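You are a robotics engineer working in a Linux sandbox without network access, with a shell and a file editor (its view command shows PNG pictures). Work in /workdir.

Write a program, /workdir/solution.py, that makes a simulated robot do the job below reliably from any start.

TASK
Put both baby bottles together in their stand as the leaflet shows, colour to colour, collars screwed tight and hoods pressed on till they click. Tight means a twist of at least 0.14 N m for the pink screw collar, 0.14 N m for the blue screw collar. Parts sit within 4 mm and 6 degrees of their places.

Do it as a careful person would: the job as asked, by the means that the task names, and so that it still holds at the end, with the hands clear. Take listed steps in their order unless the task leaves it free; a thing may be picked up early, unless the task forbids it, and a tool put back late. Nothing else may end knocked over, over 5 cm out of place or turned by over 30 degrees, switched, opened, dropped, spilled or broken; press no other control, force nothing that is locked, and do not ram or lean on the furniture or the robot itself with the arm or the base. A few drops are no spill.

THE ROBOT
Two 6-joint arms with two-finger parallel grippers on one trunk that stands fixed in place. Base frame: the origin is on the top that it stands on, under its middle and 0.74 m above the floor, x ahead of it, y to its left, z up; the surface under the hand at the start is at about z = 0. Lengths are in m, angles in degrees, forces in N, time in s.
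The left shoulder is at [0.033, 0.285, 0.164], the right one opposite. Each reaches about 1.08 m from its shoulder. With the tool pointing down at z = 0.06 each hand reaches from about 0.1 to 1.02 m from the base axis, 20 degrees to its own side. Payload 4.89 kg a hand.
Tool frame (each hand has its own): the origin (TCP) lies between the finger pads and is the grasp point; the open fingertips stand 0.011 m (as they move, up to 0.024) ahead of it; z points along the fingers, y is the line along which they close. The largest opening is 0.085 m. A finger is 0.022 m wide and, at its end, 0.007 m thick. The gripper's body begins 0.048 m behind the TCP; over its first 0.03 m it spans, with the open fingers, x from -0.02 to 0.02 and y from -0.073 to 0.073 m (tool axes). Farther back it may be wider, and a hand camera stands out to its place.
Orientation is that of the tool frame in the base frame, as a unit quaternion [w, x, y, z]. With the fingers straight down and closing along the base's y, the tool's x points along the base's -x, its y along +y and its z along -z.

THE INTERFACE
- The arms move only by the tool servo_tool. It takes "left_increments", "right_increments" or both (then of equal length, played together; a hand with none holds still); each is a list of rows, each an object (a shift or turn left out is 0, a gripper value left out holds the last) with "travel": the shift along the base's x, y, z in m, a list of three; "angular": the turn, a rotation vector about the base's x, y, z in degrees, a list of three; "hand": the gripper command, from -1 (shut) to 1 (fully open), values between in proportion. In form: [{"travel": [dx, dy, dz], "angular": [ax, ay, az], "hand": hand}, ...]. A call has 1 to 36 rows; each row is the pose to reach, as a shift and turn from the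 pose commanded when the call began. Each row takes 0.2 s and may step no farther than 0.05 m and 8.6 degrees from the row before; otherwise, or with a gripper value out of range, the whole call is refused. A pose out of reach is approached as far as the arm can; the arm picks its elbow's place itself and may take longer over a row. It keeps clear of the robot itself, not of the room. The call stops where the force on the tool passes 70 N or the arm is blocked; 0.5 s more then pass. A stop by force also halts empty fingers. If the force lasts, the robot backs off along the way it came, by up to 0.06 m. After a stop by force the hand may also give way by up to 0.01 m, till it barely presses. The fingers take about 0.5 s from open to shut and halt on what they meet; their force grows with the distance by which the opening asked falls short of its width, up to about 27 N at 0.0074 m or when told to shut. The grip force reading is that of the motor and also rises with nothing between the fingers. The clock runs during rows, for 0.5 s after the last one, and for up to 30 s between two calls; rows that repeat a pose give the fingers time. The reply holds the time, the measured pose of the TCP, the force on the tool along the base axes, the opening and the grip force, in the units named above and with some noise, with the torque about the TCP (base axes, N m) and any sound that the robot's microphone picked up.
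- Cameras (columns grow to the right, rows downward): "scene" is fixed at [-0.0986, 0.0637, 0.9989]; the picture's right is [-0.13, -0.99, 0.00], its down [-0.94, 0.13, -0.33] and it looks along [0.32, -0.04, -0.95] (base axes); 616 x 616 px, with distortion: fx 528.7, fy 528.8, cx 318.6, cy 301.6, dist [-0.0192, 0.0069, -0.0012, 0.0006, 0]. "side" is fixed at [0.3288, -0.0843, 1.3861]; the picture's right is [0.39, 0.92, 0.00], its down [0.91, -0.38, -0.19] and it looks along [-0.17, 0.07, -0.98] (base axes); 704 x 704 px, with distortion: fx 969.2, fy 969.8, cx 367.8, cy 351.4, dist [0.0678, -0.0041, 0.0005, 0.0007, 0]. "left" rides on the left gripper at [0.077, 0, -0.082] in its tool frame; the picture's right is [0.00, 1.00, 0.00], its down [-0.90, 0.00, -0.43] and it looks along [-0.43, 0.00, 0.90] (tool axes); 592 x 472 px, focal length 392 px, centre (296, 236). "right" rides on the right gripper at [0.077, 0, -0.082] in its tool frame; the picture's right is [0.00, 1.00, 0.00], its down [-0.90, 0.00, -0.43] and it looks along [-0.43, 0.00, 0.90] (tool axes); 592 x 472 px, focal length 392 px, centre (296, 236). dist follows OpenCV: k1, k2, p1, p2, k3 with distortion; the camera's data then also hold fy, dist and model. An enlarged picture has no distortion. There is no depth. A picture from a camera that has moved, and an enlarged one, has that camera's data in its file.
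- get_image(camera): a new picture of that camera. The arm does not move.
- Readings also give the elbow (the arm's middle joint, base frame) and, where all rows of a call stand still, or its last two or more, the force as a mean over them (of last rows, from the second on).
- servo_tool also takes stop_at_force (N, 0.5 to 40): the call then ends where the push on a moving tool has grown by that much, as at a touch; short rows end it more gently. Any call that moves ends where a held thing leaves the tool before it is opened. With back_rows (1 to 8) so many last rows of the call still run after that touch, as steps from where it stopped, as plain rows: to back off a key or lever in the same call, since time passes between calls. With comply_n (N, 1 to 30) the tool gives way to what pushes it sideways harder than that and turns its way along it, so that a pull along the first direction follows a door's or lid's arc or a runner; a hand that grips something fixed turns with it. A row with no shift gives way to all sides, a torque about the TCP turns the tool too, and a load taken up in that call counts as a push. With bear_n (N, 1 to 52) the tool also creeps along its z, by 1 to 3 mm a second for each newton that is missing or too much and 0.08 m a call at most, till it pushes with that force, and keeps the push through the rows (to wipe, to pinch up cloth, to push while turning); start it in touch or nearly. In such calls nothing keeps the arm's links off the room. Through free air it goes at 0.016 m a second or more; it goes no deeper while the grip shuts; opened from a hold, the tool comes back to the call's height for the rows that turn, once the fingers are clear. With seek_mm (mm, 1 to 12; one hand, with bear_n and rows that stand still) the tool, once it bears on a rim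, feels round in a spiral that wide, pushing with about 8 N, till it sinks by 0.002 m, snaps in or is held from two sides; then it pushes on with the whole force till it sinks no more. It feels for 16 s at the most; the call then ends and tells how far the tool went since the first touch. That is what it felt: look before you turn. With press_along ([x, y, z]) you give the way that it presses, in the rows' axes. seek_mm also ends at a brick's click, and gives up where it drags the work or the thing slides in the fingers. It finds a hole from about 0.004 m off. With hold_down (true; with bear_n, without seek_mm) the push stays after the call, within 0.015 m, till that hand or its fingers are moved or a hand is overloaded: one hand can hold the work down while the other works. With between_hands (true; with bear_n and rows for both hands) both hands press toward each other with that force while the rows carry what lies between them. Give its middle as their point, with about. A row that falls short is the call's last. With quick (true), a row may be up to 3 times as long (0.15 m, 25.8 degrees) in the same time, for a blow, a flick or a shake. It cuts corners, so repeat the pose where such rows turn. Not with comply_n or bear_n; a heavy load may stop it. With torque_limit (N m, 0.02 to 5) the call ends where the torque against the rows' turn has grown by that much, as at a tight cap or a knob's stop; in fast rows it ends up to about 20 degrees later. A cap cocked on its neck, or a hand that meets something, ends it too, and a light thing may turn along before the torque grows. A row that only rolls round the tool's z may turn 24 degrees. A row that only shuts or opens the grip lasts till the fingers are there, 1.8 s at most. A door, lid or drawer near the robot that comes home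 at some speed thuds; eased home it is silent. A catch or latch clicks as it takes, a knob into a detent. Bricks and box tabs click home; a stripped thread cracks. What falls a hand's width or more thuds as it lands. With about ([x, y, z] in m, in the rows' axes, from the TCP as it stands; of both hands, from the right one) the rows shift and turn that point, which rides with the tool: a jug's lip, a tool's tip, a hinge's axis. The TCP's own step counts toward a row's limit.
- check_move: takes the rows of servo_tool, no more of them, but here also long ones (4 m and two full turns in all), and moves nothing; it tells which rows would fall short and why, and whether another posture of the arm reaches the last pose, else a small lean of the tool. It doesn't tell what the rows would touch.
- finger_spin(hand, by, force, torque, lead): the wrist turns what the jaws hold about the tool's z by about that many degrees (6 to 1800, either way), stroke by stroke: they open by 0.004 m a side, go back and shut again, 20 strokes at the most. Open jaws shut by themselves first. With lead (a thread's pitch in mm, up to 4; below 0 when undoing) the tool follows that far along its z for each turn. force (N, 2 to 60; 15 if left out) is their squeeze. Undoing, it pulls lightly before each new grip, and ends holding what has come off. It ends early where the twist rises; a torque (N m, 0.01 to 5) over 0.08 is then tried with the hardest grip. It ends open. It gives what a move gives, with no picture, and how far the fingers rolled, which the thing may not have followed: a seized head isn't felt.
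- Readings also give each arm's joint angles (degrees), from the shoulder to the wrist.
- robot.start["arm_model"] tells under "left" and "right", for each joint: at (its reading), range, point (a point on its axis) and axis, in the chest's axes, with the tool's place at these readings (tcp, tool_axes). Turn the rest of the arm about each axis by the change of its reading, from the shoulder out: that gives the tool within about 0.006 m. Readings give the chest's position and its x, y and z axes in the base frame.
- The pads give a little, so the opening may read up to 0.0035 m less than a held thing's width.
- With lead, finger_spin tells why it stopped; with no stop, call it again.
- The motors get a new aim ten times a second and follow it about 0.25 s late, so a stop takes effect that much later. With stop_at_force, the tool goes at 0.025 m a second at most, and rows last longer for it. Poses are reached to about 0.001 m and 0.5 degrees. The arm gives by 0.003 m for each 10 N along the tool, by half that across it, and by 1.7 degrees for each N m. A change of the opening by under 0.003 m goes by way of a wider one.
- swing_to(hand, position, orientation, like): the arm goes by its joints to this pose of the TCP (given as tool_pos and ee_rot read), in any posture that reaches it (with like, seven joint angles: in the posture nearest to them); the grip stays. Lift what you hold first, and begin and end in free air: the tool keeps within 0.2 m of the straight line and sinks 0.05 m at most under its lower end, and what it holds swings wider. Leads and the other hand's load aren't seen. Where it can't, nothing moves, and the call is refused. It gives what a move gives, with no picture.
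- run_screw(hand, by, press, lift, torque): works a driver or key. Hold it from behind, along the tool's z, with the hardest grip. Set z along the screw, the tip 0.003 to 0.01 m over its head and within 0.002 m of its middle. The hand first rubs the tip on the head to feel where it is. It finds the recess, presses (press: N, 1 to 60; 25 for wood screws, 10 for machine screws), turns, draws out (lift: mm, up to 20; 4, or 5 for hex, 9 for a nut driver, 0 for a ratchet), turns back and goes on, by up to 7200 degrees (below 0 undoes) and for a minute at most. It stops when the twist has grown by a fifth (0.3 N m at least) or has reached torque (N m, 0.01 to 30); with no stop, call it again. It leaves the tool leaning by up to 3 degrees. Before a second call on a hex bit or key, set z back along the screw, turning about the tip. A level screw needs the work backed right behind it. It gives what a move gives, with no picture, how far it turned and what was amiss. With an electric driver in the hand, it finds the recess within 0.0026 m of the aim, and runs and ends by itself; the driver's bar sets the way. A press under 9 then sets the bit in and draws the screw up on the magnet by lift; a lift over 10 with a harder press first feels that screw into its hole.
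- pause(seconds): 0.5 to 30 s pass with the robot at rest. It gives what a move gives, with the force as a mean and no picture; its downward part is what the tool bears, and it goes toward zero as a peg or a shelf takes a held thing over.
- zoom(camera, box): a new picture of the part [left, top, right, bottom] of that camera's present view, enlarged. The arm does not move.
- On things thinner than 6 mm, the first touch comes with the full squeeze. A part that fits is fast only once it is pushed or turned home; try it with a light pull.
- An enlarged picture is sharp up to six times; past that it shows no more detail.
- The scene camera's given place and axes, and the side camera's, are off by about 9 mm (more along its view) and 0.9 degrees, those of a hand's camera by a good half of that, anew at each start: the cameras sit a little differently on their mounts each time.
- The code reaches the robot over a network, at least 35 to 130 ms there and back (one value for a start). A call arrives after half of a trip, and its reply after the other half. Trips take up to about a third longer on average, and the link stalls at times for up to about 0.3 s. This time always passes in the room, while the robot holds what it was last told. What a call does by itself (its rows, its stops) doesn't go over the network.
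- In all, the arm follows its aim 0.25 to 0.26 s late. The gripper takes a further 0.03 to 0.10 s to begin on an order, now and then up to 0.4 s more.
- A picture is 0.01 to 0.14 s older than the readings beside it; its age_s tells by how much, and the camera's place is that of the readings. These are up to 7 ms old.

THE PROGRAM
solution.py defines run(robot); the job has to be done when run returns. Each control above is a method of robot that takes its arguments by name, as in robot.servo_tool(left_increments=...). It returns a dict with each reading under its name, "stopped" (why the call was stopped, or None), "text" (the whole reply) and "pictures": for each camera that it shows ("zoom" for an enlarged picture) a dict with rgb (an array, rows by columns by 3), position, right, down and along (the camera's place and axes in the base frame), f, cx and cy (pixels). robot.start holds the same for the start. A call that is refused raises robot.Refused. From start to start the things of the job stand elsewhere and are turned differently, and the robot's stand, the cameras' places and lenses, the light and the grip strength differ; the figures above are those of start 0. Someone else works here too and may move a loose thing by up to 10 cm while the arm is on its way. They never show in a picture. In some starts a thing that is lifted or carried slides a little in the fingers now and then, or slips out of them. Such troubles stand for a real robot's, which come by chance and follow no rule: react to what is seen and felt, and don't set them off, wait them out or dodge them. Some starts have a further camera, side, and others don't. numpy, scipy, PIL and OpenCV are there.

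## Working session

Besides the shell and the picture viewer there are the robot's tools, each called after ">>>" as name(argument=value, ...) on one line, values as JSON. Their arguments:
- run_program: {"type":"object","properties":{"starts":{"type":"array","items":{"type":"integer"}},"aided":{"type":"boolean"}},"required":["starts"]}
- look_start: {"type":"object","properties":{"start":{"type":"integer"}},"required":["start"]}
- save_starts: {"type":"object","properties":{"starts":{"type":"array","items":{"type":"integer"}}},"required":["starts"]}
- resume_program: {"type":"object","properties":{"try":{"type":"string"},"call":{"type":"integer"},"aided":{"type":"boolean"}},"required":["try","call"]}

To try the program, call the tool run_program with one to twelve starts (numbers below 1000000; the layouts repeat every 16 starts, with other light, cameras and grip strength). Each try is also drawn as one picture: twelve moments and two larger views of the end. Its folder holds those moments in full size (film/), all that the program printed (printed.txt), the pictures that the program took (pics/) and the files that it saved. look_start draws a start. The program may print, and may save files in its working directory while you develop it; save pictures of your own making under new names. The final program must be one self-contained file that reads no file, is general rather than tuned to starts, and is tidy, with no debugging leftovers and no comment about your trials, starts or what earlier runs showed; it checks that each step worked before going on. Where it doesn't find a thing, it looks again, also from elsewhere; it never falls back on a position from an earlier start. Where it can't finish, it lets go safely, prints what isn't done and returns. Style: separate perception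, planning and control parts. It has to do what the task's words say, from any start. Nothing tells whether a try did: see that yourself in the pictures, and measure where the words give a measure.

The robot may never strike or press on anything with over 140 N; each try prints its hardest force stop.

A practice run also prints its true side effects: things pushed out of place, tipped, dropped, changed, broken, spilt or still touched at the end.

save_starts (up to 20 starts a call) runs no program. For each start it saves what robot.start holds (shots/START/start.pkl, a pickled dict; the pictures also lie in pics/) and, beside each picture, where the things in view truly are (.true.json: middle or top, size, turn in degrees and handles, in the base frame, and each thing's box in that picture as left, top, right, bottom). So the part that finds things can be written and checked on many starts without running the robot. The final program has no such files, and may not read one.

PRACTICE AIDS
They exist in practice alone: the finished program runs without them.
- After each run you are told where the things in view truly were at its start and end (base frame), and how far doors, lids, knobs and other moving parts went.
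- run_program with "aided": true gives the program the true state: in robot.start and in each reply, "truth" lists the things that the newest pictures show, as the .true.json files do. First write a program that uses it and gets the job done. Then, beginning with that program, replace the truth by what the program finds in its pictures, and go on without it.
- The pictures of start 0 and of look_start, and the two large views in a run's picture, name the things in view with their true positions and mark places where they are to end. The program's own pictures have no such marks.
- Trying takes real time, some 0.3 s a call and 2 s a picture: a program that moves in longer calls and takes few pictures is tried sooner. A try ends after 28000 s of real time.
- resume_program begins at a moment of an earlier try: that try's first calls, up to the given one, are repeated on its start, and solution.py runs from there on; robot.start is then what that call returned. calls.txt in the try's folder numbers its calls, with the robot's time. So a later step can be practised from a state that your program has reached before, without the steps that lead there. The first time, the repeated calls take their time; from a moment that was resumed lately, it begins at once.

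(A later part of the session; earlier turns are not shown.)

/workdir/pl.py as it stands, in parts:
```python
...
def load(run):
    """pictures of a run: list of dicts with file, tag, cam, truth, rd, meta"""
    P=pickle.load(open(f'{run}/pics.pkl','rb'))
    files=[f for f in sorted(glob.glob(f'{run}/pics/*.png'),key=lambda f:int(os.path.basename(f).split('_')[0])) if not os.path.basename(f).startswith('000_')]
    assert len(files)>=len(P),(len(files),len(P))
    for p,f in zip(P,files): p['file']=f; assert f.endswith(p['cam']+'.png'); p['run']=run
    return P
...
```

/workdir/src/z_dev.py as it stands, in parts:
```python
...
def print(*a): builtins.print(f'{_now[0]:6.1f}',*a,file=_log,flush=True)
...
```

```bash
cd /workdir; cat pl.py pv.py prof.py tw.py mont.py last.sh build.sh mkcore.sh; ls runs | tail -15; ls runs/018_start0 runs/018_start0/pics
```

```text
import pickle,glob,cv2,numpy as np,os
def load(run):
    """pictures of a run: list of dicts with file, tag, cam, truth, rd, meta"""
    P=pickle.load(open(f'{run}/pics.pkl','rb'))
    files=[f for f in sorted(glob.glob(f'{run}/pics/*.png'),key=lambda f:int(os.path.basename(f).split('_')[0])) if not os.path.basename(f).startswith('000_')]
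    assert len(files)>=len(P),(len(files),len(P))
    for p,f in zip(P,files): p['file']=f; assert f.endswith(p['cam']+'.png'); p['run']=run
    return P
def rgb(p): return cv2.cvtColor(cv2.imread(p['file']),cv2.COLOR_BGR2RGB)
from tw import *
from pl import *
from mont import mont
np.set_printoptions(precision=3,suppress=True,linewidth=200)
def tool(p):
    s=p['cam']; return np.array(p['rd'][s+'_tool_pos']),Rotation.from_quat(np.roll(p['rd'][s+'_ee_rot'],-1)).as_matrix()
def nominal(p):
    m=p['meta'][p['cam']]; t,R=tool(p)
    return Mount(R.T@(np.array(m['position'])-t),Rotation.from_matrix(R.T@np.array([m['right'],m['down'],m['along']]).T).as_matrix())
def mkview(p,mount,given=False):
    m=dict(p['meta'][p['cam']],rgb=rgb(p)); t,R=tool(p)
    if given:
        a=np.arctan2(0.4305,0.9026); CR=np.array([[0,1,0],[-np.cos(a),0,-np.sin(a)],[-np.sin(a),0,np.cos(a)]]).T
        R=Rotation.from_matrix(np.array([m['right'],m['down'],m['along']]).T@CR.T).as_matrix(); t=np.array(m['position'])-R@[0.0769,0,-0.0816]
    return View(m,t,R,p['rd'][p['cam']+'_gripper_width'],mount)
def draw(v,outline_of,s,im=None,zoom=1,col=(0,0,255)):
    if im is None: im=cv2.resize(cv2.cvtColor(v.rgb,cv2.COLOR_RGB2BGR),None,fx=zoom,fy=zoom,interpolation=cv2.INTER_CUBIC)
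    o=outline_of((v.origin-s.foot)@s.frame); P=s.foot+o.points@s.frame.T
    for u,ok in zip((v.project(P)+0.5)*zoom-0.5,v.shows(P)): cv2.circle(im,tuple(np.int32(np.round(np.clip(u,-99,9999)*8))),6,col if ok else (255,255,0),-1,cv2.LINE_AA,3)
    return im
RING=Lathe([(0.038,0.0359),(0.038,0.036)])
def hit(p_v,mount,pix,z):
    o=p_v.position+p_v.rot@mount.place; r=np.c_[(pix-p_v.centre)/p_v.f,np.ones(len(pix))]@(p_v.rot@mount.axes).T
    t=(z-o[2])/r[:,2]; return o+r*t[:,None],t
def calib(P,side,given=False):
    Q=[p for p in P if p['cam']==side and p['tag']=='survey']; m0=nominal(Q[0]); W=true_world(Q[-1]['truth']); E=[]
    for p in Q:
        v=mkview(p,m0,given)
        for k,c in enumerate(COLOURS):
            s=fit_outline(v,lambda o:RING.outline(o,c),W.wells[c],np.eye(3),np.eye(6)[:3]*0.02,0.015)
            if s.score>0.6 and s.seen>0.5: E.append((v,k,s.edges))
    def res(x):
        m=m0.shifted(x[:6]); r=[]
        for v,k,e in E:
            h,t=hit(v,m,e,0.036); c=x[6:8]+(2*k-1)*0.058*np.array([np.cos(x[8]),np.sin(x[8])]); r.append((np.linalg.norm(h[:,:2]-c,axis=1)-0.038)*v.f/t)
        return np.concatenate(r+[x[:3]/0.005*2,x[3:6]/0.01*2])
    a,b=W.wells['pink'],W.wells['blue']
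    x=least_squares(res,np.r_[np.zeros(6),(a+b)[:2]/2,np.arctan2(*(b-a)[1::-1])],loss='soft_l1',f_scale=0.5,x_scale=0.001).x
    return m0.shifted(x[:6])

def cast_of(P,side,m):
    out=[]
    for p in P:
        if p['cam']==side and p['tag']=='survey':
            v=mkview(p,m); W=true_world(p['truth']); c=(W.wells['pink']+W.wells['blue'])/2+0.036*UP
            if v.shows(c): out.append(chroma(v.sample(v.project(c)+np.mgrid[-3:4,-3:4].T)).mean((0,1)))
    return np.median(out,0)-[-0.05,-0.01]
from pv import *
import sys
PR={'bottle':[(27,0),(29,2.8),(29,41.5),(29,90),(27.5,98),(23,105),(22.5,121.5)],
'vent':[(4,0),(4,62),(17,62),(17,68),(22,68),(22,70),(8.4,70),(8.4,83),(7.4,84)],
'teat':[(22,0),(22,2.5),(18.2,3),(18.2,8),(16.9,15),(12.5,22),(7.5,27),(6,31),(6,36),(6.7,41),(5.5,45),(2.5,47)],
'collar':[(27.5,0),(28,1),(28,19),(27,20),(23.5,20),(23.5,25),(22.5,26)],
'hood':[(27.2,0),(27.3,12),(27,24),(25.7,34.6),(21,47),(13,50),(5,51)]}
def lathe(k): 
    c=np.array(PR[k])*1e-3; return Lathe(c,c[2,1] if k=='bottle' else np.inf)
def cases(runs):
  for run in runs:
    P=load(run); M={s:calib(P,s) for s in SIDES}; K={s:cast_of(P,s,M[s]) for s in SIDES}
    for i,p in enumerate(P):
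        tag=p['tag']
        if tag=='fail': continue
        v=mkview(p,M[p['cam']]); v.cast=K[p['cam']]; W=true_world(p['truth'])
        for q in W.parts:
            q.foot[2]=next(t['centre'][2] for t in p['truth'] if np.allclose(t['centre'][:2],q.foot[:2]) and q.kind[:4] in t['name'].replace('baby','bott') and (q.kind!='bottle' or 'baby' in t['name']))-q.shape.height/2
            held=tag[0]=='hand' and tag[1]==q.name and np.linalg.norm(q.foot-v.position-v.rot@tag[2])<0.012
            if held: yield run,i,v,q,v.position+v.rot@tag[2],upright_to(v.rot@tag[3]),'hand'
            elif abs(q.foot[2]-q.shape.rests)<0.002 and v.shows(q.foot+0.02*UP) and v.depth(q.foot)<0.33 and np.linalg.norm(q.foot-v.position)>0.03:
                yield run,i,v,q,np.array([*q.foot[:2],q.shape.rests]),np.eye(3),'table'
def freedom(v,mode):
    if mode=='table': return np.eye(6)[:2]*0.005
    x,y,z=v.rot.T; o=np.zeros(3)
    return np.array([np.r_[x*0.003,o],np.r_[y*0.002,o],np.r_[z*0.003,o],np.r_[o,y*0.04],np.r_[o,x*0.02]])
if __name__=='__main__':
  C=list(cases(['runs/017_start3','runs/015_start1']+sorted(glob.glob('runs/018*'))))
  for k in PR:
    D=[c for c in C if c[3].kind==k]
    for it in range(5):
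        L=lathe(k); n=len(L.corners); H=np.zeros((2*n,2*n)); g=np.zeros(2*n); rr=[]; sc=[]
        for run,i,v,q,foot,frame,mode in D:
            F=freedom(v,mode); s=fit_outline(v,lambda o:L.outline(o,q.colour),foot,frame,F,0.006); sc.append(s.score)
            if s.score<0.5 or s.seen<0.4: continue
            w=L.outline((v.origin-s.foot)@s.frame,q.colour); o=Outline(s.foot+w.points@s.frame.T,w.normals@s.frame.T,w.colours); keep=v.shows(o.points); o=o.only(keep); w=w.only(keep)
            pix,ac,gain,ev,off=edge_evidence(v,o,5); wt=ev/(1+(off/2.5)**2)**2; ch=wt.argmax(1); a=np.arange(len(ch)); wt=wt[a,ch]**2; f=off[a,ch]
            rz=np.c_[np.hypot(*w.points[:,:2].T),w.points[:,2]]; nr=np.sum(w.normals[:,:2]*w.points[:,:2],1)/rz[:,0]
            t=np.clip(np.einsum('nij,ij->ni',rz[:,None]-L.corners[:-1],L.tangents)/L.lengths,0,1); d=np.linalg.norm(rz[:,None]-L.corners[:-1]-t[...,None]*np.diff(L.corners,axis=0),axis=2); j=d.argmin(1); t=t[a,j]
            A=np.zeros((len(a),n,2)); N=np.c_[nr,w.normals[:,2]]*gain[:,None]; A[a,j]+=N*(1-t)[:,None]; A[a,j+1]+=N*t[:,None]; A=A.reshape(len(a),-1)
            B=gain[:,None]*np.hstack([o.normals,np.cross(o.points-s.foot,o.normals)])@F.T
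            S=np.linalg.inv((B.T*wt)@B+np.eye(len(F))*4); AB=(A.T*wt)@B
            H+=(A.T*wt)@A-AB@S@AB.T; g+=(A.T*wt)@f-AB@S@((B.T*wt)@f); rr.append(np.sqrt(np.sum(wt*f*f)/wt.sum()))
        lam=np.ones((n,2))/0.0002**2; lam[1,1]=1e12
        x=np.linalg.solve(H+np.diag(lam.ravel()),g).reshape(n,2)[1:-1]*1000
        c=np.array(PR[k])+x; c[:,1]=np.maximum.accumulate(c[:,1]); PR[k]=c
    print(k,len(D),len(rr),'rms',np.mean(rr).round(2),'score',np.percentile(sc,[5,25,50]),[tuple(float(a) for a in r) for r in c.round(1)])
from core import *
from truth import *
def true_world(T):
    W=World()
    for t in T:
        n=t['name']; c=np.array(t['centre'],float); y=np.radians(t['yaw'])
        if n=='bottle stand':
            d=np.array([np.cos(y),np.sin(y),0])*0.058; c[2]=0; W.wells={'pink':c-d,'blue':c+d}
        elif n=='leaflet':
            y+=np.pi/2; W.leaflet=np.array([c[0]-0.0965*np.cos(y),c[1]-0.0965*np.sin(y),y])
        elif n=='draining rack': W.rack=np.array([c[0],c[1],y])
        else:
            kind={'baby':'bottle','vent':'vent','teat':'teat','collar':'collar','hood':'hood'}
            k=next(v for a,v in kind.items() if a in n)
            col=n.split()[0] if k!='teat' else 'yellow'
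            W.parts.append(Part(k,col,np.array([c[0],c[1],t['foot_top_z'][0]])))
    return W
def layout(s):
    T=things(s)
    if len(T)<13: T=things(s+16)
    return true_world(T)
import cv2,sys,numpy as np
def mont(files,out,cols=4,w=350,labels=True):
    ims=[]
    for f in files:
        im=cv2.imread(f) if isinstance(f,str) else f
        h=int(im.shape[0]*w/im.shape[1]); im=cv2.resize(im,(w,h),interpolation=cv2.INTER_AREA if im.shape[1]>w else cv2.INTER_CUBIC)
        if labels and isinstance(f,str): cv2.putText(im,f.split('/')[-1][:-4],(3,14),0,0.45,(0,0,255),1)
        ims.append(im)
    H=max(i.shape[0] for i in ims)
    ims=[np.pad(i,((0,H-i.shape[0]),(0,0),(0,0))) for i in ims]
    while len(ims)%cols: ims.append(np.zeros_like(ims[0]))
    cv2.imwrite(out,np.vstack([np.hstack(ims[i:i+cols]) for i in range(0,len(ims),cols)]))
if __name__=='__main__':
    mont(sys.argv[4:],sys.argv[1],int(sys.argv[2]),int(sys.argv[3]))
#!/bin/bash
ls -d /workdir/runs/* | sort | tail -${1:-1} | head -1
#!/bin/bash
# usage: build.sh files...  -> solution.py
cd /workdir; cat "$@" > solution.py; python3 -m py_compile solution.py
cd /workdir; cat src/a_head.py src/b_kin.py src/b2_parts.py src/c1_fit.py src/d_plan.py src/e_ctl.py > core.py
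006_start14
007_start14
008_start14
009_start14
010_start14
011_start14
012_start14
014_start2
015_start1
016_start1
017_start3
018_start0
018_start5
018_start6
018_start7
runs/018_start0:
calls.txt
film
film.png
log.txt
pics
pics.pkl
printed.txt
solution.py

runs/018_start0/pics:
000_left.json
000_left.png
000_right.json
000_right.png
000_scene.json
000_scene.png
000_side.json
000_side.png
007_left.json
007_left.png
010_left.json
010_left.png
012_left.json
012_left.png
015_left.json
015_left.png
019_left.json
019_left.png
023_right.json
023_right.png
025_right.json
025_right.png
028_right.json
028_right.png
030_right.json
030_right.png
034_right.json
034_right.png
```

View /workdir/start0/pics/000_scene.png

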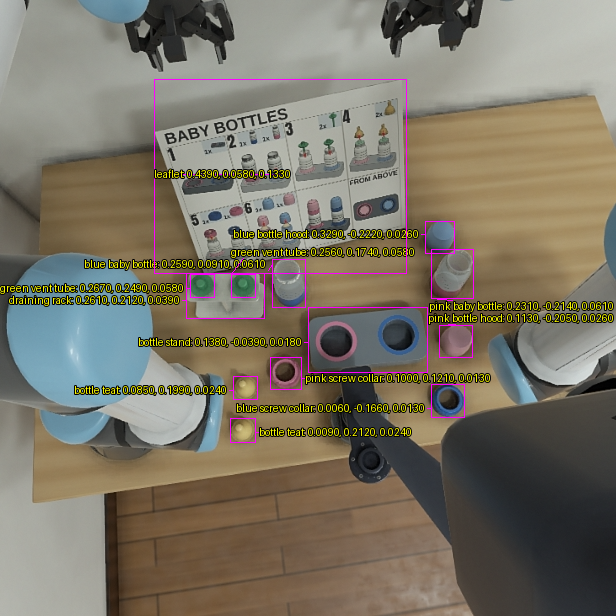

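```bash
cd /workdir; python3 mont.py /tmp/m.png 5 390 $(ls runs/018_start5/pics/0[0-9][0-9]_{left,right}.png | grep -v 000_ ) $(ls runs/018_start6/pics/0[0-9][0-9]_{left,right}.png | grep -v 000_ ); cat runs/018_start5/log.txt | head
```

```text
  56.2 real 67.55247735977173 cpu 0.907258221
```

View /tmp/m.png

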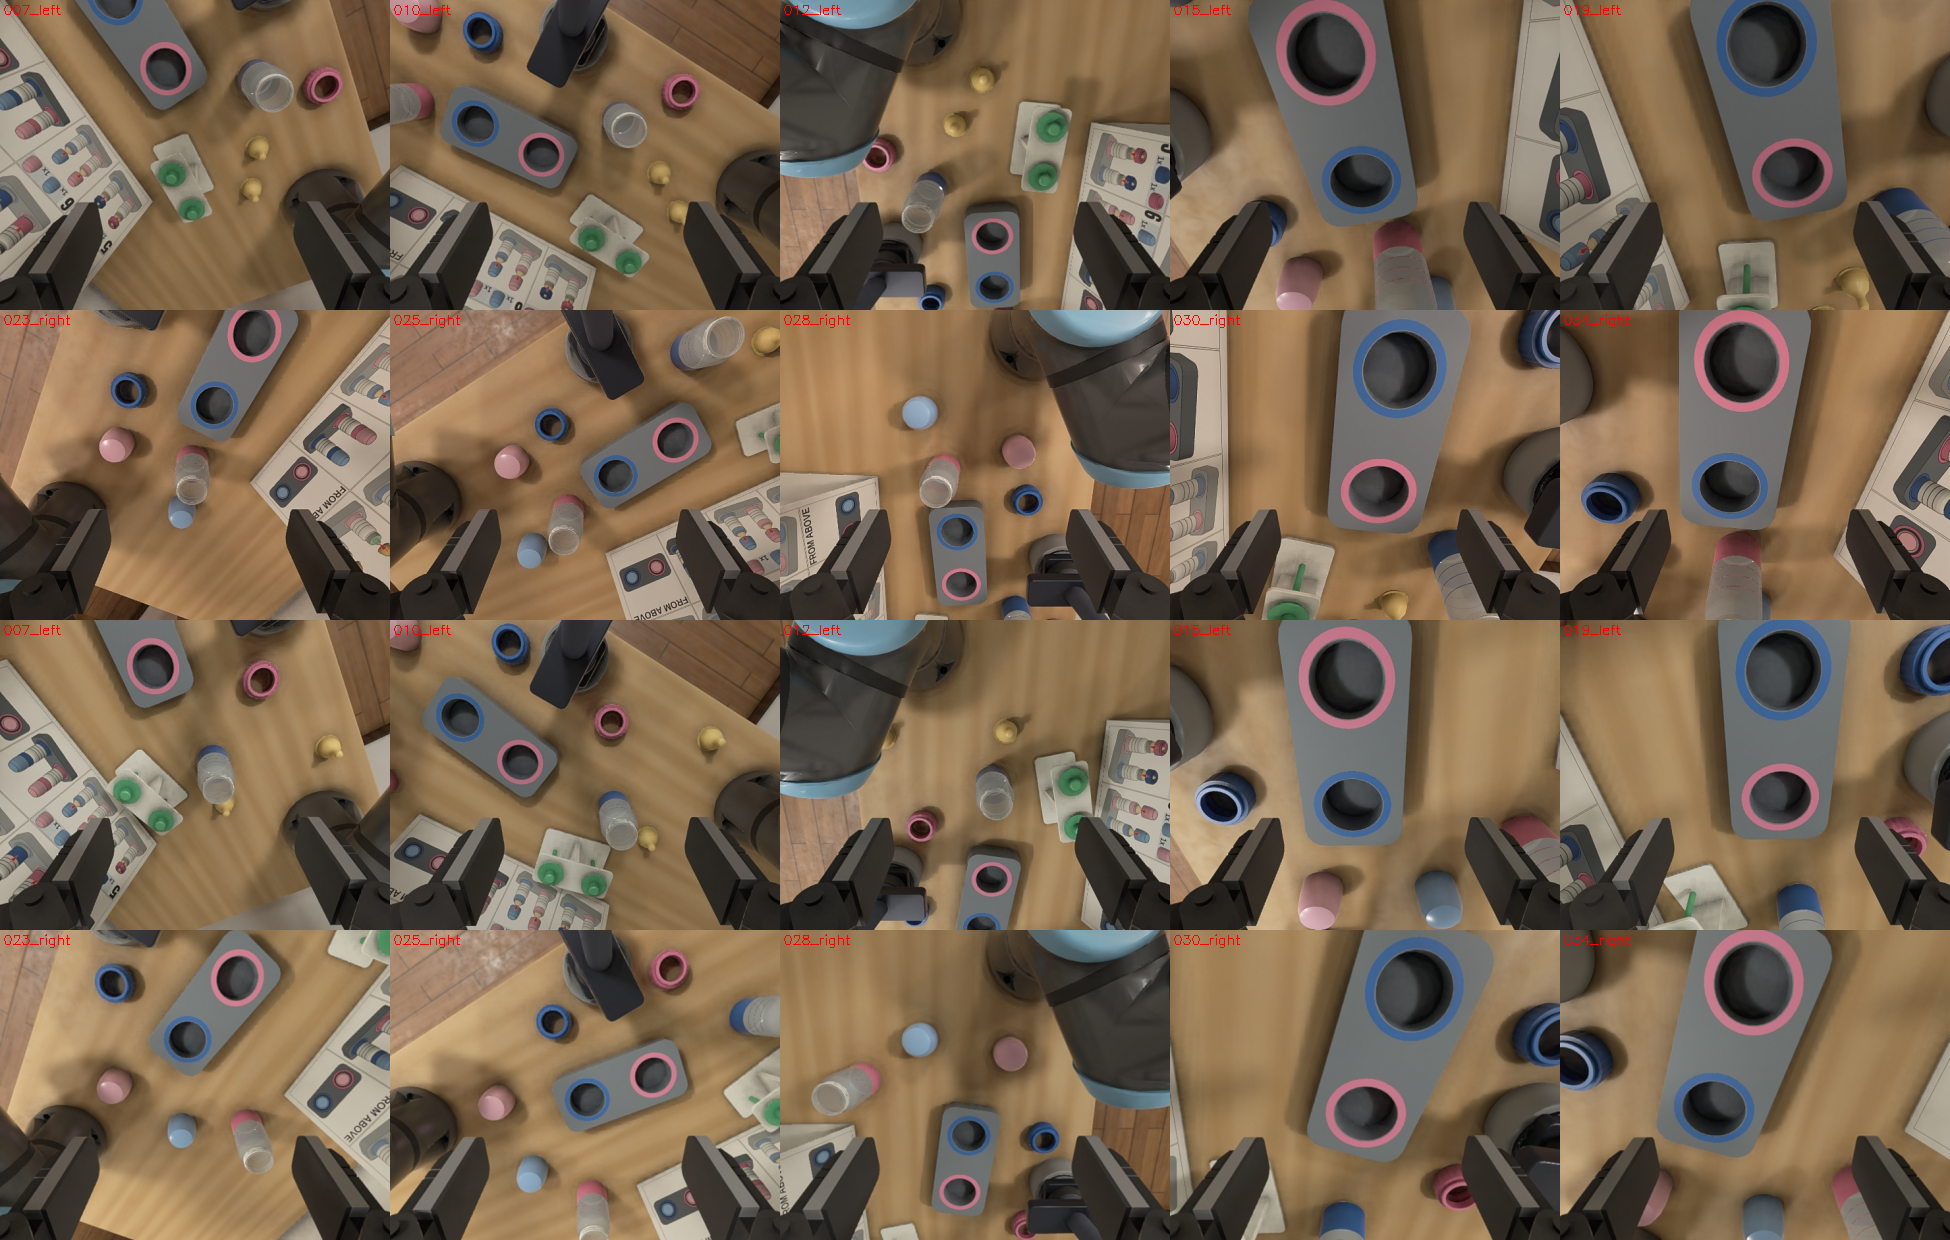

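```bash
cd /workdir; cut -c1-210 runs/017_start3/log.txt | sed -n 1,200p | grep -v "located\|in hand" | head -120; cat runs/017_start3/printed.txt | tail -5
```

```text
  50.0 take pink bottle [ 0.29  -0.265  0.   ] right 10.0 [ 0.  0. -1.] [0. 0. 1.] 0.01995711729471072
  72.7 bottle (1, 0) 1 [ 0.6  0.  -0.2] [ 0.1 -0.6  0.2] 0.0565
  76.3 bottle (1, 0) 2 [ 2.5  0.1 24.9] [-0.8  0.3  0. ] 0.0565
  81.0 bottle (0, 1) 1 [-0.2  1.   0.1] [0.  0.  0.5] 0.0565
  84.7 bottle (0, 1) 2 [ 0.3  2.2 24.5] [ 0.3 -0.6  0.6] 0.0565
  89.3 bottle (-1, 0) 1 [-1.4  0.4  2.2] [-1.  -0.1 -0.7] 0.0565
  92.9 bottle (-1, 0) 2 [-1.7 -0.5 24.5] [ 0.5 -0.7 -1.1] 0.0565
  97.7 bottle (0, -1) 1 [-0.5 -0.8  0. ] [ 0.6 -1.1  1. ] 0.0565
 101.4 bottle (0, -1) 2 [-0.4 -1.2 24.2] [0.  0.3 0. ] 0.0565
 106.3 put pink bottle off by [ 0.4 -0.2  0. ] None
 109.2 take blue bottle [0.138 0.156 0.   ] left -40.0 [ 0.  0. -1.] [0. 0. 1.] 0.018442159536187264
 139.0 put blue bottle off by [ 2.6 -0.8 25.8] None
 140.4   bear [ 2.1 -0.5 25.4] [-3.5 -0.4  5.2] [-0.06  0.17  0.07] None
 145.0   # 85 the left tool went since the first touch: [-0.0021, 0.0, -0.0245] / stopped in row 2 (left hand): it sank and bears again, or is held from two sides; the commanded pose is now the measured one
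 145.0   seek [ 0.  -0.5  0.9] [0.  0.2 0.4] [-0.02  0.02  0.01] None
 148.0 take green vent [0.247 0.243 0.016] left -10.0 [ 0.  0. -1.] [0. 0. 1.] 0.017740721731213816
 172.8 vent (1, 0) 1 [ 0.9  0.6 -0.1] [0.3 0.1 0.4] 0.0169
 176.7 vent (1, 0) 2 [ 1.7 -0.3 -0.1] [-0.1  0.4  0.6] 0.0169
 180.6 vent (1, 0) 3 [ 2.8 -0.2 -0. ] [-0.4  0.2  0.7] 0.0169
 184.2 vent (1, 0) 4 [ 5.3 -0.9  5.5] [-1.4 -1.1 -0.4] 0.0169
 188.1 vent (0, 1) 1 [-0.7  1.2 -0.1] [0.  0.4 2.9] 0.0169
 192.0 vent (0, 1) 2 [-0.3  2.1 -0.3] [-0.1  0.7  1.1] 0.0169
 195.9 vent (0, 1) 3 [-0.1  2.5 -0.3] [-0.1  0.1 -0.3] 0.0169
 199.9 vent (0, 1) 4 [ 0.3  3.6 -0.3] [-0.5 -0.9  0.9] 0.0169
 203.5 vent (0, 1) 6 [-0.5  6.5  5.4] [ 0.3 -0.6  0.9] 0.0169
 207.4 vent (-1, 0) 1 [ 0.1 -0.1 -0.3] [1.2 0.4 1. ] 0.0169
 211.4 vent (-1, 0) 2 [-2.  -0.6 -0.5] [ 0.2 -0.3  0.1] 0.0164
 215.3 vent (-1, 0) 3 [-2.1 -0.6 -0.6] [1.1 0.1 0.1] 0.0164
 218.9 vent (-1, 0) 4 [-4.3 -0.6  5.2] [-0.3 -0.3  0.6] 0.0164
 222.8 vent (0, -1) 1 [-0.1 -1.  -0.7] [ 0.5  0.4 -0.5] 0.0164
 226.7 vent (0, -1) 2 [ 0.4 -2.6 -0.3] [-1.4  0.   0.2] 0.0164
 230.3 vent (0, -1) 3 [-0.3 -2.6  4.9] [-0.4  0.2 -0.2] 0.0164
 234.4 put green vent off by [ 0.9 -0.4  0.3] None
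 237.3 take green vent [0.231 0.318 0.016] left -20.0 [ 0.1736  0.     -0.9848] [0. 0. 1.] 0.016681808810322492
 262.8 put green vent off by [3.3 0.6 5.3] None
 264.2   bear [ 3.5 -0.3  5. ] [0.4 0.8 5.4] [ 0.07 -0.08  0.03] None
 281.1   # 173 the left tool went since the first touch: [-0.0016, -0.0048, -0.0063]
 281.1   seek [ 1.7 -5.1 -0.9] [1.1 1.6 7.7] [ 0.04 -0.05  0.  ] None
 284.6 take yellow teat [0.11   0.253  0.0005] left -90.0 [ 0.342   0.     -0.9397] [ 0.     -0.342   0.9397] 0.01565231611898824
 306.8 teat (1, 0) 1 [ 0.7 -0.4 10.2] [-0.2  0.9  0.8] 0.0344
 310.4 teat (0, 1) 1 [-0.5  2.3 11.1] [ 0.8 -1.   0.1] 0.0344
 314.5 teat (-1, 0) 1 [ 0.4 -0.8 -0.5] [ 0.3 -0.6  0.7] 0.0339
 318.0 teat (-1, 0) 2 [-2.  -0.   9.7] [ 0.5 -0.2  0.7] 0.0339
 322.1 teat (0, -1) 1 [ 0.4 -1.1 -0.7] [-0.2  0.1  1.3] 0.0339
 325.7 teat (0, -1) 2 [-0.  -2.1  9.8] [-0.7 -0.3 -0.3] 0.0339
 329.8 put yellow teat off by [ 0.2 -0.5  0.8] None
 332.7 take yellow teat [0.006  0.288  0.0005] left 59.99999999999999 [-0.5    0.    -0.866] [-0.25  -0.433  0.866] 0.013583114134191282
 358.9 put yellow teat off by [ 3.9  0.  15.7] None
 360.4   bear [ 4.  -0.3 15.3] [-0.4  0.8  6.9] [-0.05  0.02 -0.03] None
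 371.4   # 231 the left tool went since the first touch: [-0.0048, -0.0004, -0.013] / stopped in row 2 (left hand): it sank and bears again, or is held from two sides; the commanded pose is now the measured one
 371.4   seek [-1.1 -0.9  2.4] [-0.3 -0.9  0.9] [ 0.    0.01 -0.04] None
 374.5 take pink collar [0.003 0.107 0.   ] left -59.99999999999999 [-0.1736  0.     -0.9848] [0. 0. 1.] 0.017175131497750247
 403.9 collar (1, 0) 1 [1.  1.  5.3] [-0.6  0.8 -0.8] 0.0549
 408.0 collar (0, 1) 1 [0.1 0.2 0.2] [-0.5  0.   0.7] 0.0549
 409.0   JUMP 255 pink baby bottle [0.205, 0.002, 0.071] -> [0.205, 0.001, 0.087] tilt 1 hand dist 0.10
 412.1   JUMP 257 pink baby bottle [0.204, 0.003, 0.087] -> [0.204, 0.003, 0.071] tilt 0 hand dist 0.07
 412.1 collar (0, 1) 2 [-0.3  1.4  0.1] [ 1.4 -0.1  0.5] 0.0549
 413.1   JUMP 258 pink baby bottle [0.204, 0.003, 0.071] -> [0.204, 0.003, 0.086] tilt 0 hand dist 0.10
 415.8   JUMP 260 pink baby bottle [0.204, 0.004, 0.087] -> [0.204, 0.004, 0.079] tilt 0 hand dist 0.07
 415.8 collar (0, 1) 3 [-0.4  2.8  8. ] [-0.5 -2.5 -1. ] 0.0549
 416.8   JUMP 261 pink baby bottle [0.204, 0.004, 0.079] -> [0.205, 0.004, 0.086] tilt 0 hand dist 0.09
 419.7   JUMP 263 pink baby bottle [0.204, 0.003, 0.086] -> [0.205, 0.003, 0.071] tilt 1 hand dist 0.07
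 419.7 collar (-1, 0) 1 [-0.7  0.7  0.3] [0.  0.4 0.4] 0.0549
 420.8   JUMP 264 pink baby bottle [0.205, 0.003, 0.071] -> [0.204, 0.002, 0.087] tilt 0 hand dist 0.10
 423.9   JUMP 266 pink baby bottle [0.204, 0.002, 0.087] -> [0.204, 0.002, 0.071] tilt 0 hand dist 0.07
 423.9 collar (-1, 0) 2 [-0.7  0.5  0.2] [ 0.9 -0.1  0.2] 0.0549
 424.9   JUMP 267 pink baby bottle [0.204, 0.002, 0.071] -> [0.204, 0.002, 0.087] tilt 0 hand dist 0.10
 427.9   JUMP 269 pink baby bottle [0.203, 0.003, 0.087] -> [0.203, 0.003, 0.071] tilt 1 hand dist 0.07
 427.9 collar (-1, 0) 3 [-2.5  0.9  0.4] [1.6 0.8 0.7] 0.0549
 429.0   JUMP 270 pink baby bottle [0.203, 0.003, 0.071] -> [0.203, 0.002, 0.087] tilt 0 hand dist 0.10
 432.1   JUMP 272 pink baby bottle [0.202, 0.002, 0.087] -> [0.202, 0.002, 0.071] tilt 0 hand dist 0.07
 432.1 collar (-1, 0) 4 [-2.5  0.6  0.4] [1.  0.  0.6] 0.0549
 433.1   JUMP 273 pink baby bottle [0.202, 0.002, 0.071] -> [0.202, 0.002, 0.086] tilt 1 hand dist 0.10
 436.2   JUMP 275 pink baby bottle [0.201, 0.002, 0.087] -> [0.201, 0.002, 0.071] tilt 1 hand dist 0.07
 436.2 collar (-1, 0) 6 [-4.7  1.   0.3] [1.6 0.3 0.6] 0.0549
 437.2   JUMP 276 pink baby bottle [0.201, 0.002, 0.071] -> [0.201, 0.002, 0.087] tilt 1 hand dist 0.10
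 440.2   JUMP 278 pink baby bottle [0.203, 0.001, 0.087] -> [0.203, 0.002, 0.072] tilt 1 hand dist 0.07
 440.2 collar (0, -1) 1 [-0.7 -0.6  0.3] [0.1 0.1 0.8] 0.0549
 441.3   JUMP 279 pink baby bottle [0.203, 0.002, 0.072] -> [0.203, 0.003, 0.087] tilt 2 hand dist 0.10
 444.3   JUMP 281 pink baby bottle [0.204, 0.001, 0.087] -> [0.203, 0.001, 0.072] tilt 2 hand dist 0.07
 444.3 collar (0, -1) 2 [-0.1 -1.6  0.6] [-0.1  0.4  0.9] 0.0545
 445.3   JUMP 282 pink baby bottle [0.203, 0.001, 0.072] -> [0.203, 0.002, 0.088] tilt 2 hand dist 0.10
 448.3   JUMP 284 pink baby bottle [0.203, 0.001, 0.088] -> [0.203, 0.001, 0.072] tilt 2 hand dist 0.07
 448.3 collar (0, -1) 3 [ 0.5 -2.7  1. ] [-0.7  1.   1.1] 0.0545
 449.4   JUMP 285 pink baby bottle [0.203, 0.001, 0.072] -> [0.203, 0.0, 0.088] tilt 2 hand dist 0.10
 452.4   JUMP 287 pink baby bottle [0.203, 0.0, 0.087] -> [0.203, 0.0, 0.072] tilt 3 hand dist 0.07
 452.4 collar (0, -1) 4 [ 0.1 -3.7  1.1] [0.2 0.8 0.9] 0.0545
 453.4   JUMP 288 pink baby bottle [0.203, 0.0, 0.072] -> [0.203, 0.001, 0.088] tilt 2 hand dist 0.10
 456.4   JUMP 290 pink baby bottle [0.203, 0.0, 0.087] -> [0.202, -0.001, 0.072] tilt 3 hand dist 0.07
 456.4 collar (0, -1) 6 [-0.5 -4.8  0.7] [0.3 0.5 1.4] 0.0545
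 457.5   JUMP 291 pink baby bottle [0.202, -0.001, 0.072] -> [0.203, -0.001, 0.088] tilt 3 hand dist 0.10
 460.6   JUMP 294 pink baby bottle [0.203, 0.002, 0.088] -> [0.203, 0.002, 0.072] tilt 2 hand dist 0.06
 460.6 put pink collar off by [-0.6 -0.5  0.5] None
 463.4 take blue collar [ 0.022 -0.104  0.   ] right 59.99999999999999 [-0.1736  0.     -0.9848] [-0.0868 -0.1504  0.9848] 0.016843161580500556
 495.4 put blue collar off by [3.3 0.3 6.5] None
 496.8   bear [ 3.  -0.5  3.2] [ 0.2  0.2 -1. ] [0.01 0.05 0.01] None
 514.3   # 315 the right tool went since the first touch: [0.0023, -0.0034, -0.0018]
 514.3   seek [ 5.3 -2.9 -1.8] [-2.9  3.9  7.4] [0.33 0.26 0.03] None
 517.8 screw pink left [0.204  0.0038 0.0881] [-0.6424 -0.7656 -0.0349] [80. 20.] 0.017171989598696362
 534.2 hold 0.0559 [ 0.13 -0.01  0.15]
 547.5 stroke 60.098792567282125 [-0.03 -0.02  0.02] [ 0.   0.1 -0.3] None
 553.1 stroke 120.47206103537609 [ 0.03  0.   -0.02] [-0.3 -0.2  0.8] None
 559.2 stroke 180.30986899743286 [0.   0.01 0.01] [ 0.6 -1.7  0.9] None
 564.8 stroke 240.7064982788128 [ 0.03  0.02 -0.03] [ 0.5 -1.5  0.5] None
 570.4 stroke 300.6414711699289 [ 0.05 -0.01 -0.01] [-0.5  2.7  0.4] None
 576.0 stroke 361.00227773653864 [-0.02  0.   -0.01] [-0.3  0.   0.4] None
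 581.5 stroke 421.2145108946486 [0.02 0.04 0.01] [-1.1 -0.2  2.9] None
 587.4 stroke 481.0887769029326 [-0.02  0.01 -0.01] [-1.5  0.5  0.2] None
 594.3 stroke 541.3011093138426 [ 0.02 -0.01  0.01] [-0.3  0.5  0.1] None
 601.3 stroke 601.7238909695358 [0.   0.01 0.04] [-1.  -0.1  2.5] None
 606.9 stroke 662.0848110921811 [0.01 0.02 0.04] [-0.5  0.   2.1] None
 612.5   # 376 stopped in row 6 (right hand): the torque grew by the amount asked; the commanded pose is now the measured one
 612.5 stroke 705.9053189348856 [ 0.01  0.03 -0.15] [ 0.1  0.1 -0.3] stopped in row 6 (right hand): the torque grew by the amount asked; the commanded pose is now the measured one
 614.8     [np.float64(-0.15), np.float64(-0.17), np.float64(-0.17)]
 614.8    twist -0.16333333333333333
 618.3     [np.float64(0.23), np.float64(0.19), np.float64(0.2)]
 618.3    twist 0.2066666666666667
 621.8     [np.float64(0.06), np.float64(0.02), np.float64(0.0)]
 621.8    twist 0.02666666666666667
 625.5     [np.float64(-0.03), np.float64(-0.03), np.float64(-0.04)]
```

```bash
cd /workdir; cut -c1-170 runs/017_start3/log.txt | grep -v "located\|in hand\|np.float\|JUMP.*baby\| stroke [0-9.]* .*None$" | awk '$1>620' | head -60; python3 - <<'E'
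from pv import *
P=load('runs/017_start3')
for i,p in enumerate(P): print(i,os.path.basename(p['file'])[:-4],p['tag'] if isinstance(p['tag'],str) else p['tag'][:2],end=' | ')
E
```

```text
 621.8    twist 0.02666666666666667
 625.5    twist -0.03333333333333333
 629.0    twist 0.33666666666666667
 638.4 screw blue left [ 0.1774 -0.114   0.0629] [-0.4755  0.8236 -0.309 ] [150.  90.] 0.013212640965092982
 658.8   # 400 the left forearm leant on something, up to 9 N
 665.1 hold 0.0569 [ 0.   -0.08  0.34]
 752.0   # 455 stopped in row 5 (right hand): the torque grew by the amount asked; the commanded pose is now the measured one
 752.0 stroke 695.8576875942422 [ 0.    0.   -0.18] [-0.6  0.2  0.1] stopped in row 5 (right hand): the torque grew by the amount asked; the commanded pose is now the mea
 754.3    twist -0.17333333333333334
 757.8    twist 0.18666666666666665
 761.3    twist 0.21
 764.9    twist 0.21333333333333335
 768.4    twist 0.27
 771.9    twist 0.8000000000000002
 791.6 take pink hood [ 0.156  -0.228   0.0005] right 59.99999999999999 [ 0.1736  0.     -0.9848] [0. 0. 1.] 0.01516785761650249
 806.0   JUMP 481 leaflet [0.472, -0.163, 0.133] -> [0.483, -0.16, 0.133] tilt 0 hand dist 0.32
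 814.5   JUMP 484 pink bottle hood [0.156, -0.228, 0.026] -> [0.099, -0.24, 0.026] tilt 0 hand dist 0.07
 814.5   JUMP 485 pink bottle hood [0.099, -0.24, 0.026] -> [0.083, -0.243, 0.026] tilt 0 hand dist 0.09
 814.5 take pink hood [ 0.083  -0.243   0.0005] right 100.0 [ 0.342   0.     -0.9397] [0. 0. 1.] 0.015580186629728484
 838.7   # 500 heard: snap / stopped in row 7 (right hand): the force on the tool changed by as much as was asked; the commanded pose now lies on the row's line, as far a
 838.7 put pink hood off by [-0.1  1.  -0.1] snap
 841.6 take blue hood [ 0.22   -0.394   0.0005] left -140.0 [-0.1736  0.     -0.9848] [0. 0. 1.] 0.014470337249786417
 889.7 put blue hood off by [ 3.5 -0.8  4.5] None
 891.1   bear [ 3.4 -0.6  4.3] [ 0.3 -0.3  4.5] [ 0.03  0.12 -0.03] None
 908.0   # 523 the left tool went since the first touch: [-0.0033, 0.0044, 0.0007]
 908.0   seek [0.  4.1 5.3] [-0.2 -2.1  8.5] [-0.15  0.17  0.06] None
 909.2   JUMP 525 green vent tube [0.172, -0.108, 0.107] -> [0.176, -0.112, 0.106] tilt 0 hand dist 0.08
 912.4   # 528 heard: snap / stopped in row 7 (left hand): the force on the tool changed by as much as was asked; the commanded pose now lies on the row's line, as far al
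 912.4 put blue hood off by [ 0.3 -0.4  0.6] snap
 922.6 real 2081.713182926178 cpu 52.727594968
0 007_left survey | 1 010_left survey | 2 012_left survey | 3 016_left survey | 4 020_right survey | 5 023_right survey | 6 025_right survey | 7 029_right survey | 8 034_right ('locate', 'pink bottle') | 9 042_right ('hand', 'pink bottle') | 10 044_right ('hand', 'pink bottle') | 11 077_right ('hand', 'pink bottle') | 12 084_right ('locate', 'pink bottle') | 13 088_left ('locate', 'blue bottle') | 14 095_left ('hand', 'blue bottle') | 15 099_left ('hand', 'blue bottle') | 16 107_left ('hand', 'blue bottle') | 17 110_left ('locate', 'blue bottle') | 18 114_left ('locate', 'green vent') | 19 121_left ('hand', 'green vent') | 20 123_left ('hand', 'green vent') | 21 180_left ('hand', 'green vent') | 22 186_left ('locate', 'green vent') | 23 189_left ('locate', 'green vent') | 24 196_left ('hand', 'green vent') | 25 198_left ('hand', 'green vent') | 26 207_left ('hand', 'green vent') | 27 210_left ('locate', 'green vent') | 28 213_left ('locate', 'yellow teat') | 29 220_left ('hand', 'yellow teat') | 30 222_left ('hand', 'yellow teat') | 31 244_left ('hand', 'yellow teat') | 32 250_left ('locate', 'yellow teat') | 33 253_left ('locate', 'yellow teat') | 34 260_left ('hand', 'yellow teat') | 35 262_left ('hand', 'yellow teat') | 36 270_left ('hand', 'yellow teat') | 37 273_left ('locate', 'yellow teat') | 38 276_left ('locate', 'pink collar') | 39 282_left ('hand', 'pink collar') | 40 286_left ('hand', 'pink collar') | 41 333_left ('hand', 'pink collar') | 42 339_left ('locate', 'pink collar') | 43 342_right ('locate', 'blue collar') | 44 348_right ('hand', 'blue collar') | 45 352_right ('hand', 'blue collar') | 46 360_right ('hand', 'blue collar') | 47 363_right ('locate', 'blue collar')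 | 48 367_left ('target', 'pink') | 49 373_right ('locate', 'pink collar') | 50 440_right ('locate', 'pink collar') | 51 449_left ('target', 'blue') | 52 457_right ('locate', 'blue collar') | 53 526_right ('locate', 'blue collar') | 54 537_right ('locate', 'pink hood') | 55 540_right ('locate', 'pink hood') | 56 546_right ('hand', 'pink hood') | 57 549_right ('hand', 'pink hood') | 58 556_right ('locate', 'pink hood') | 59 561_left ('locate', 'blue hood') | 60 567_left ('hand', 'blue hood') | 61 571_left ('hand', 'blue hood') | 62 578_left ('hand', 'blue hood') | 63 580_left ('hand', 'blue hood') | 64 585_left ('locate', 'blue hood') | 
```

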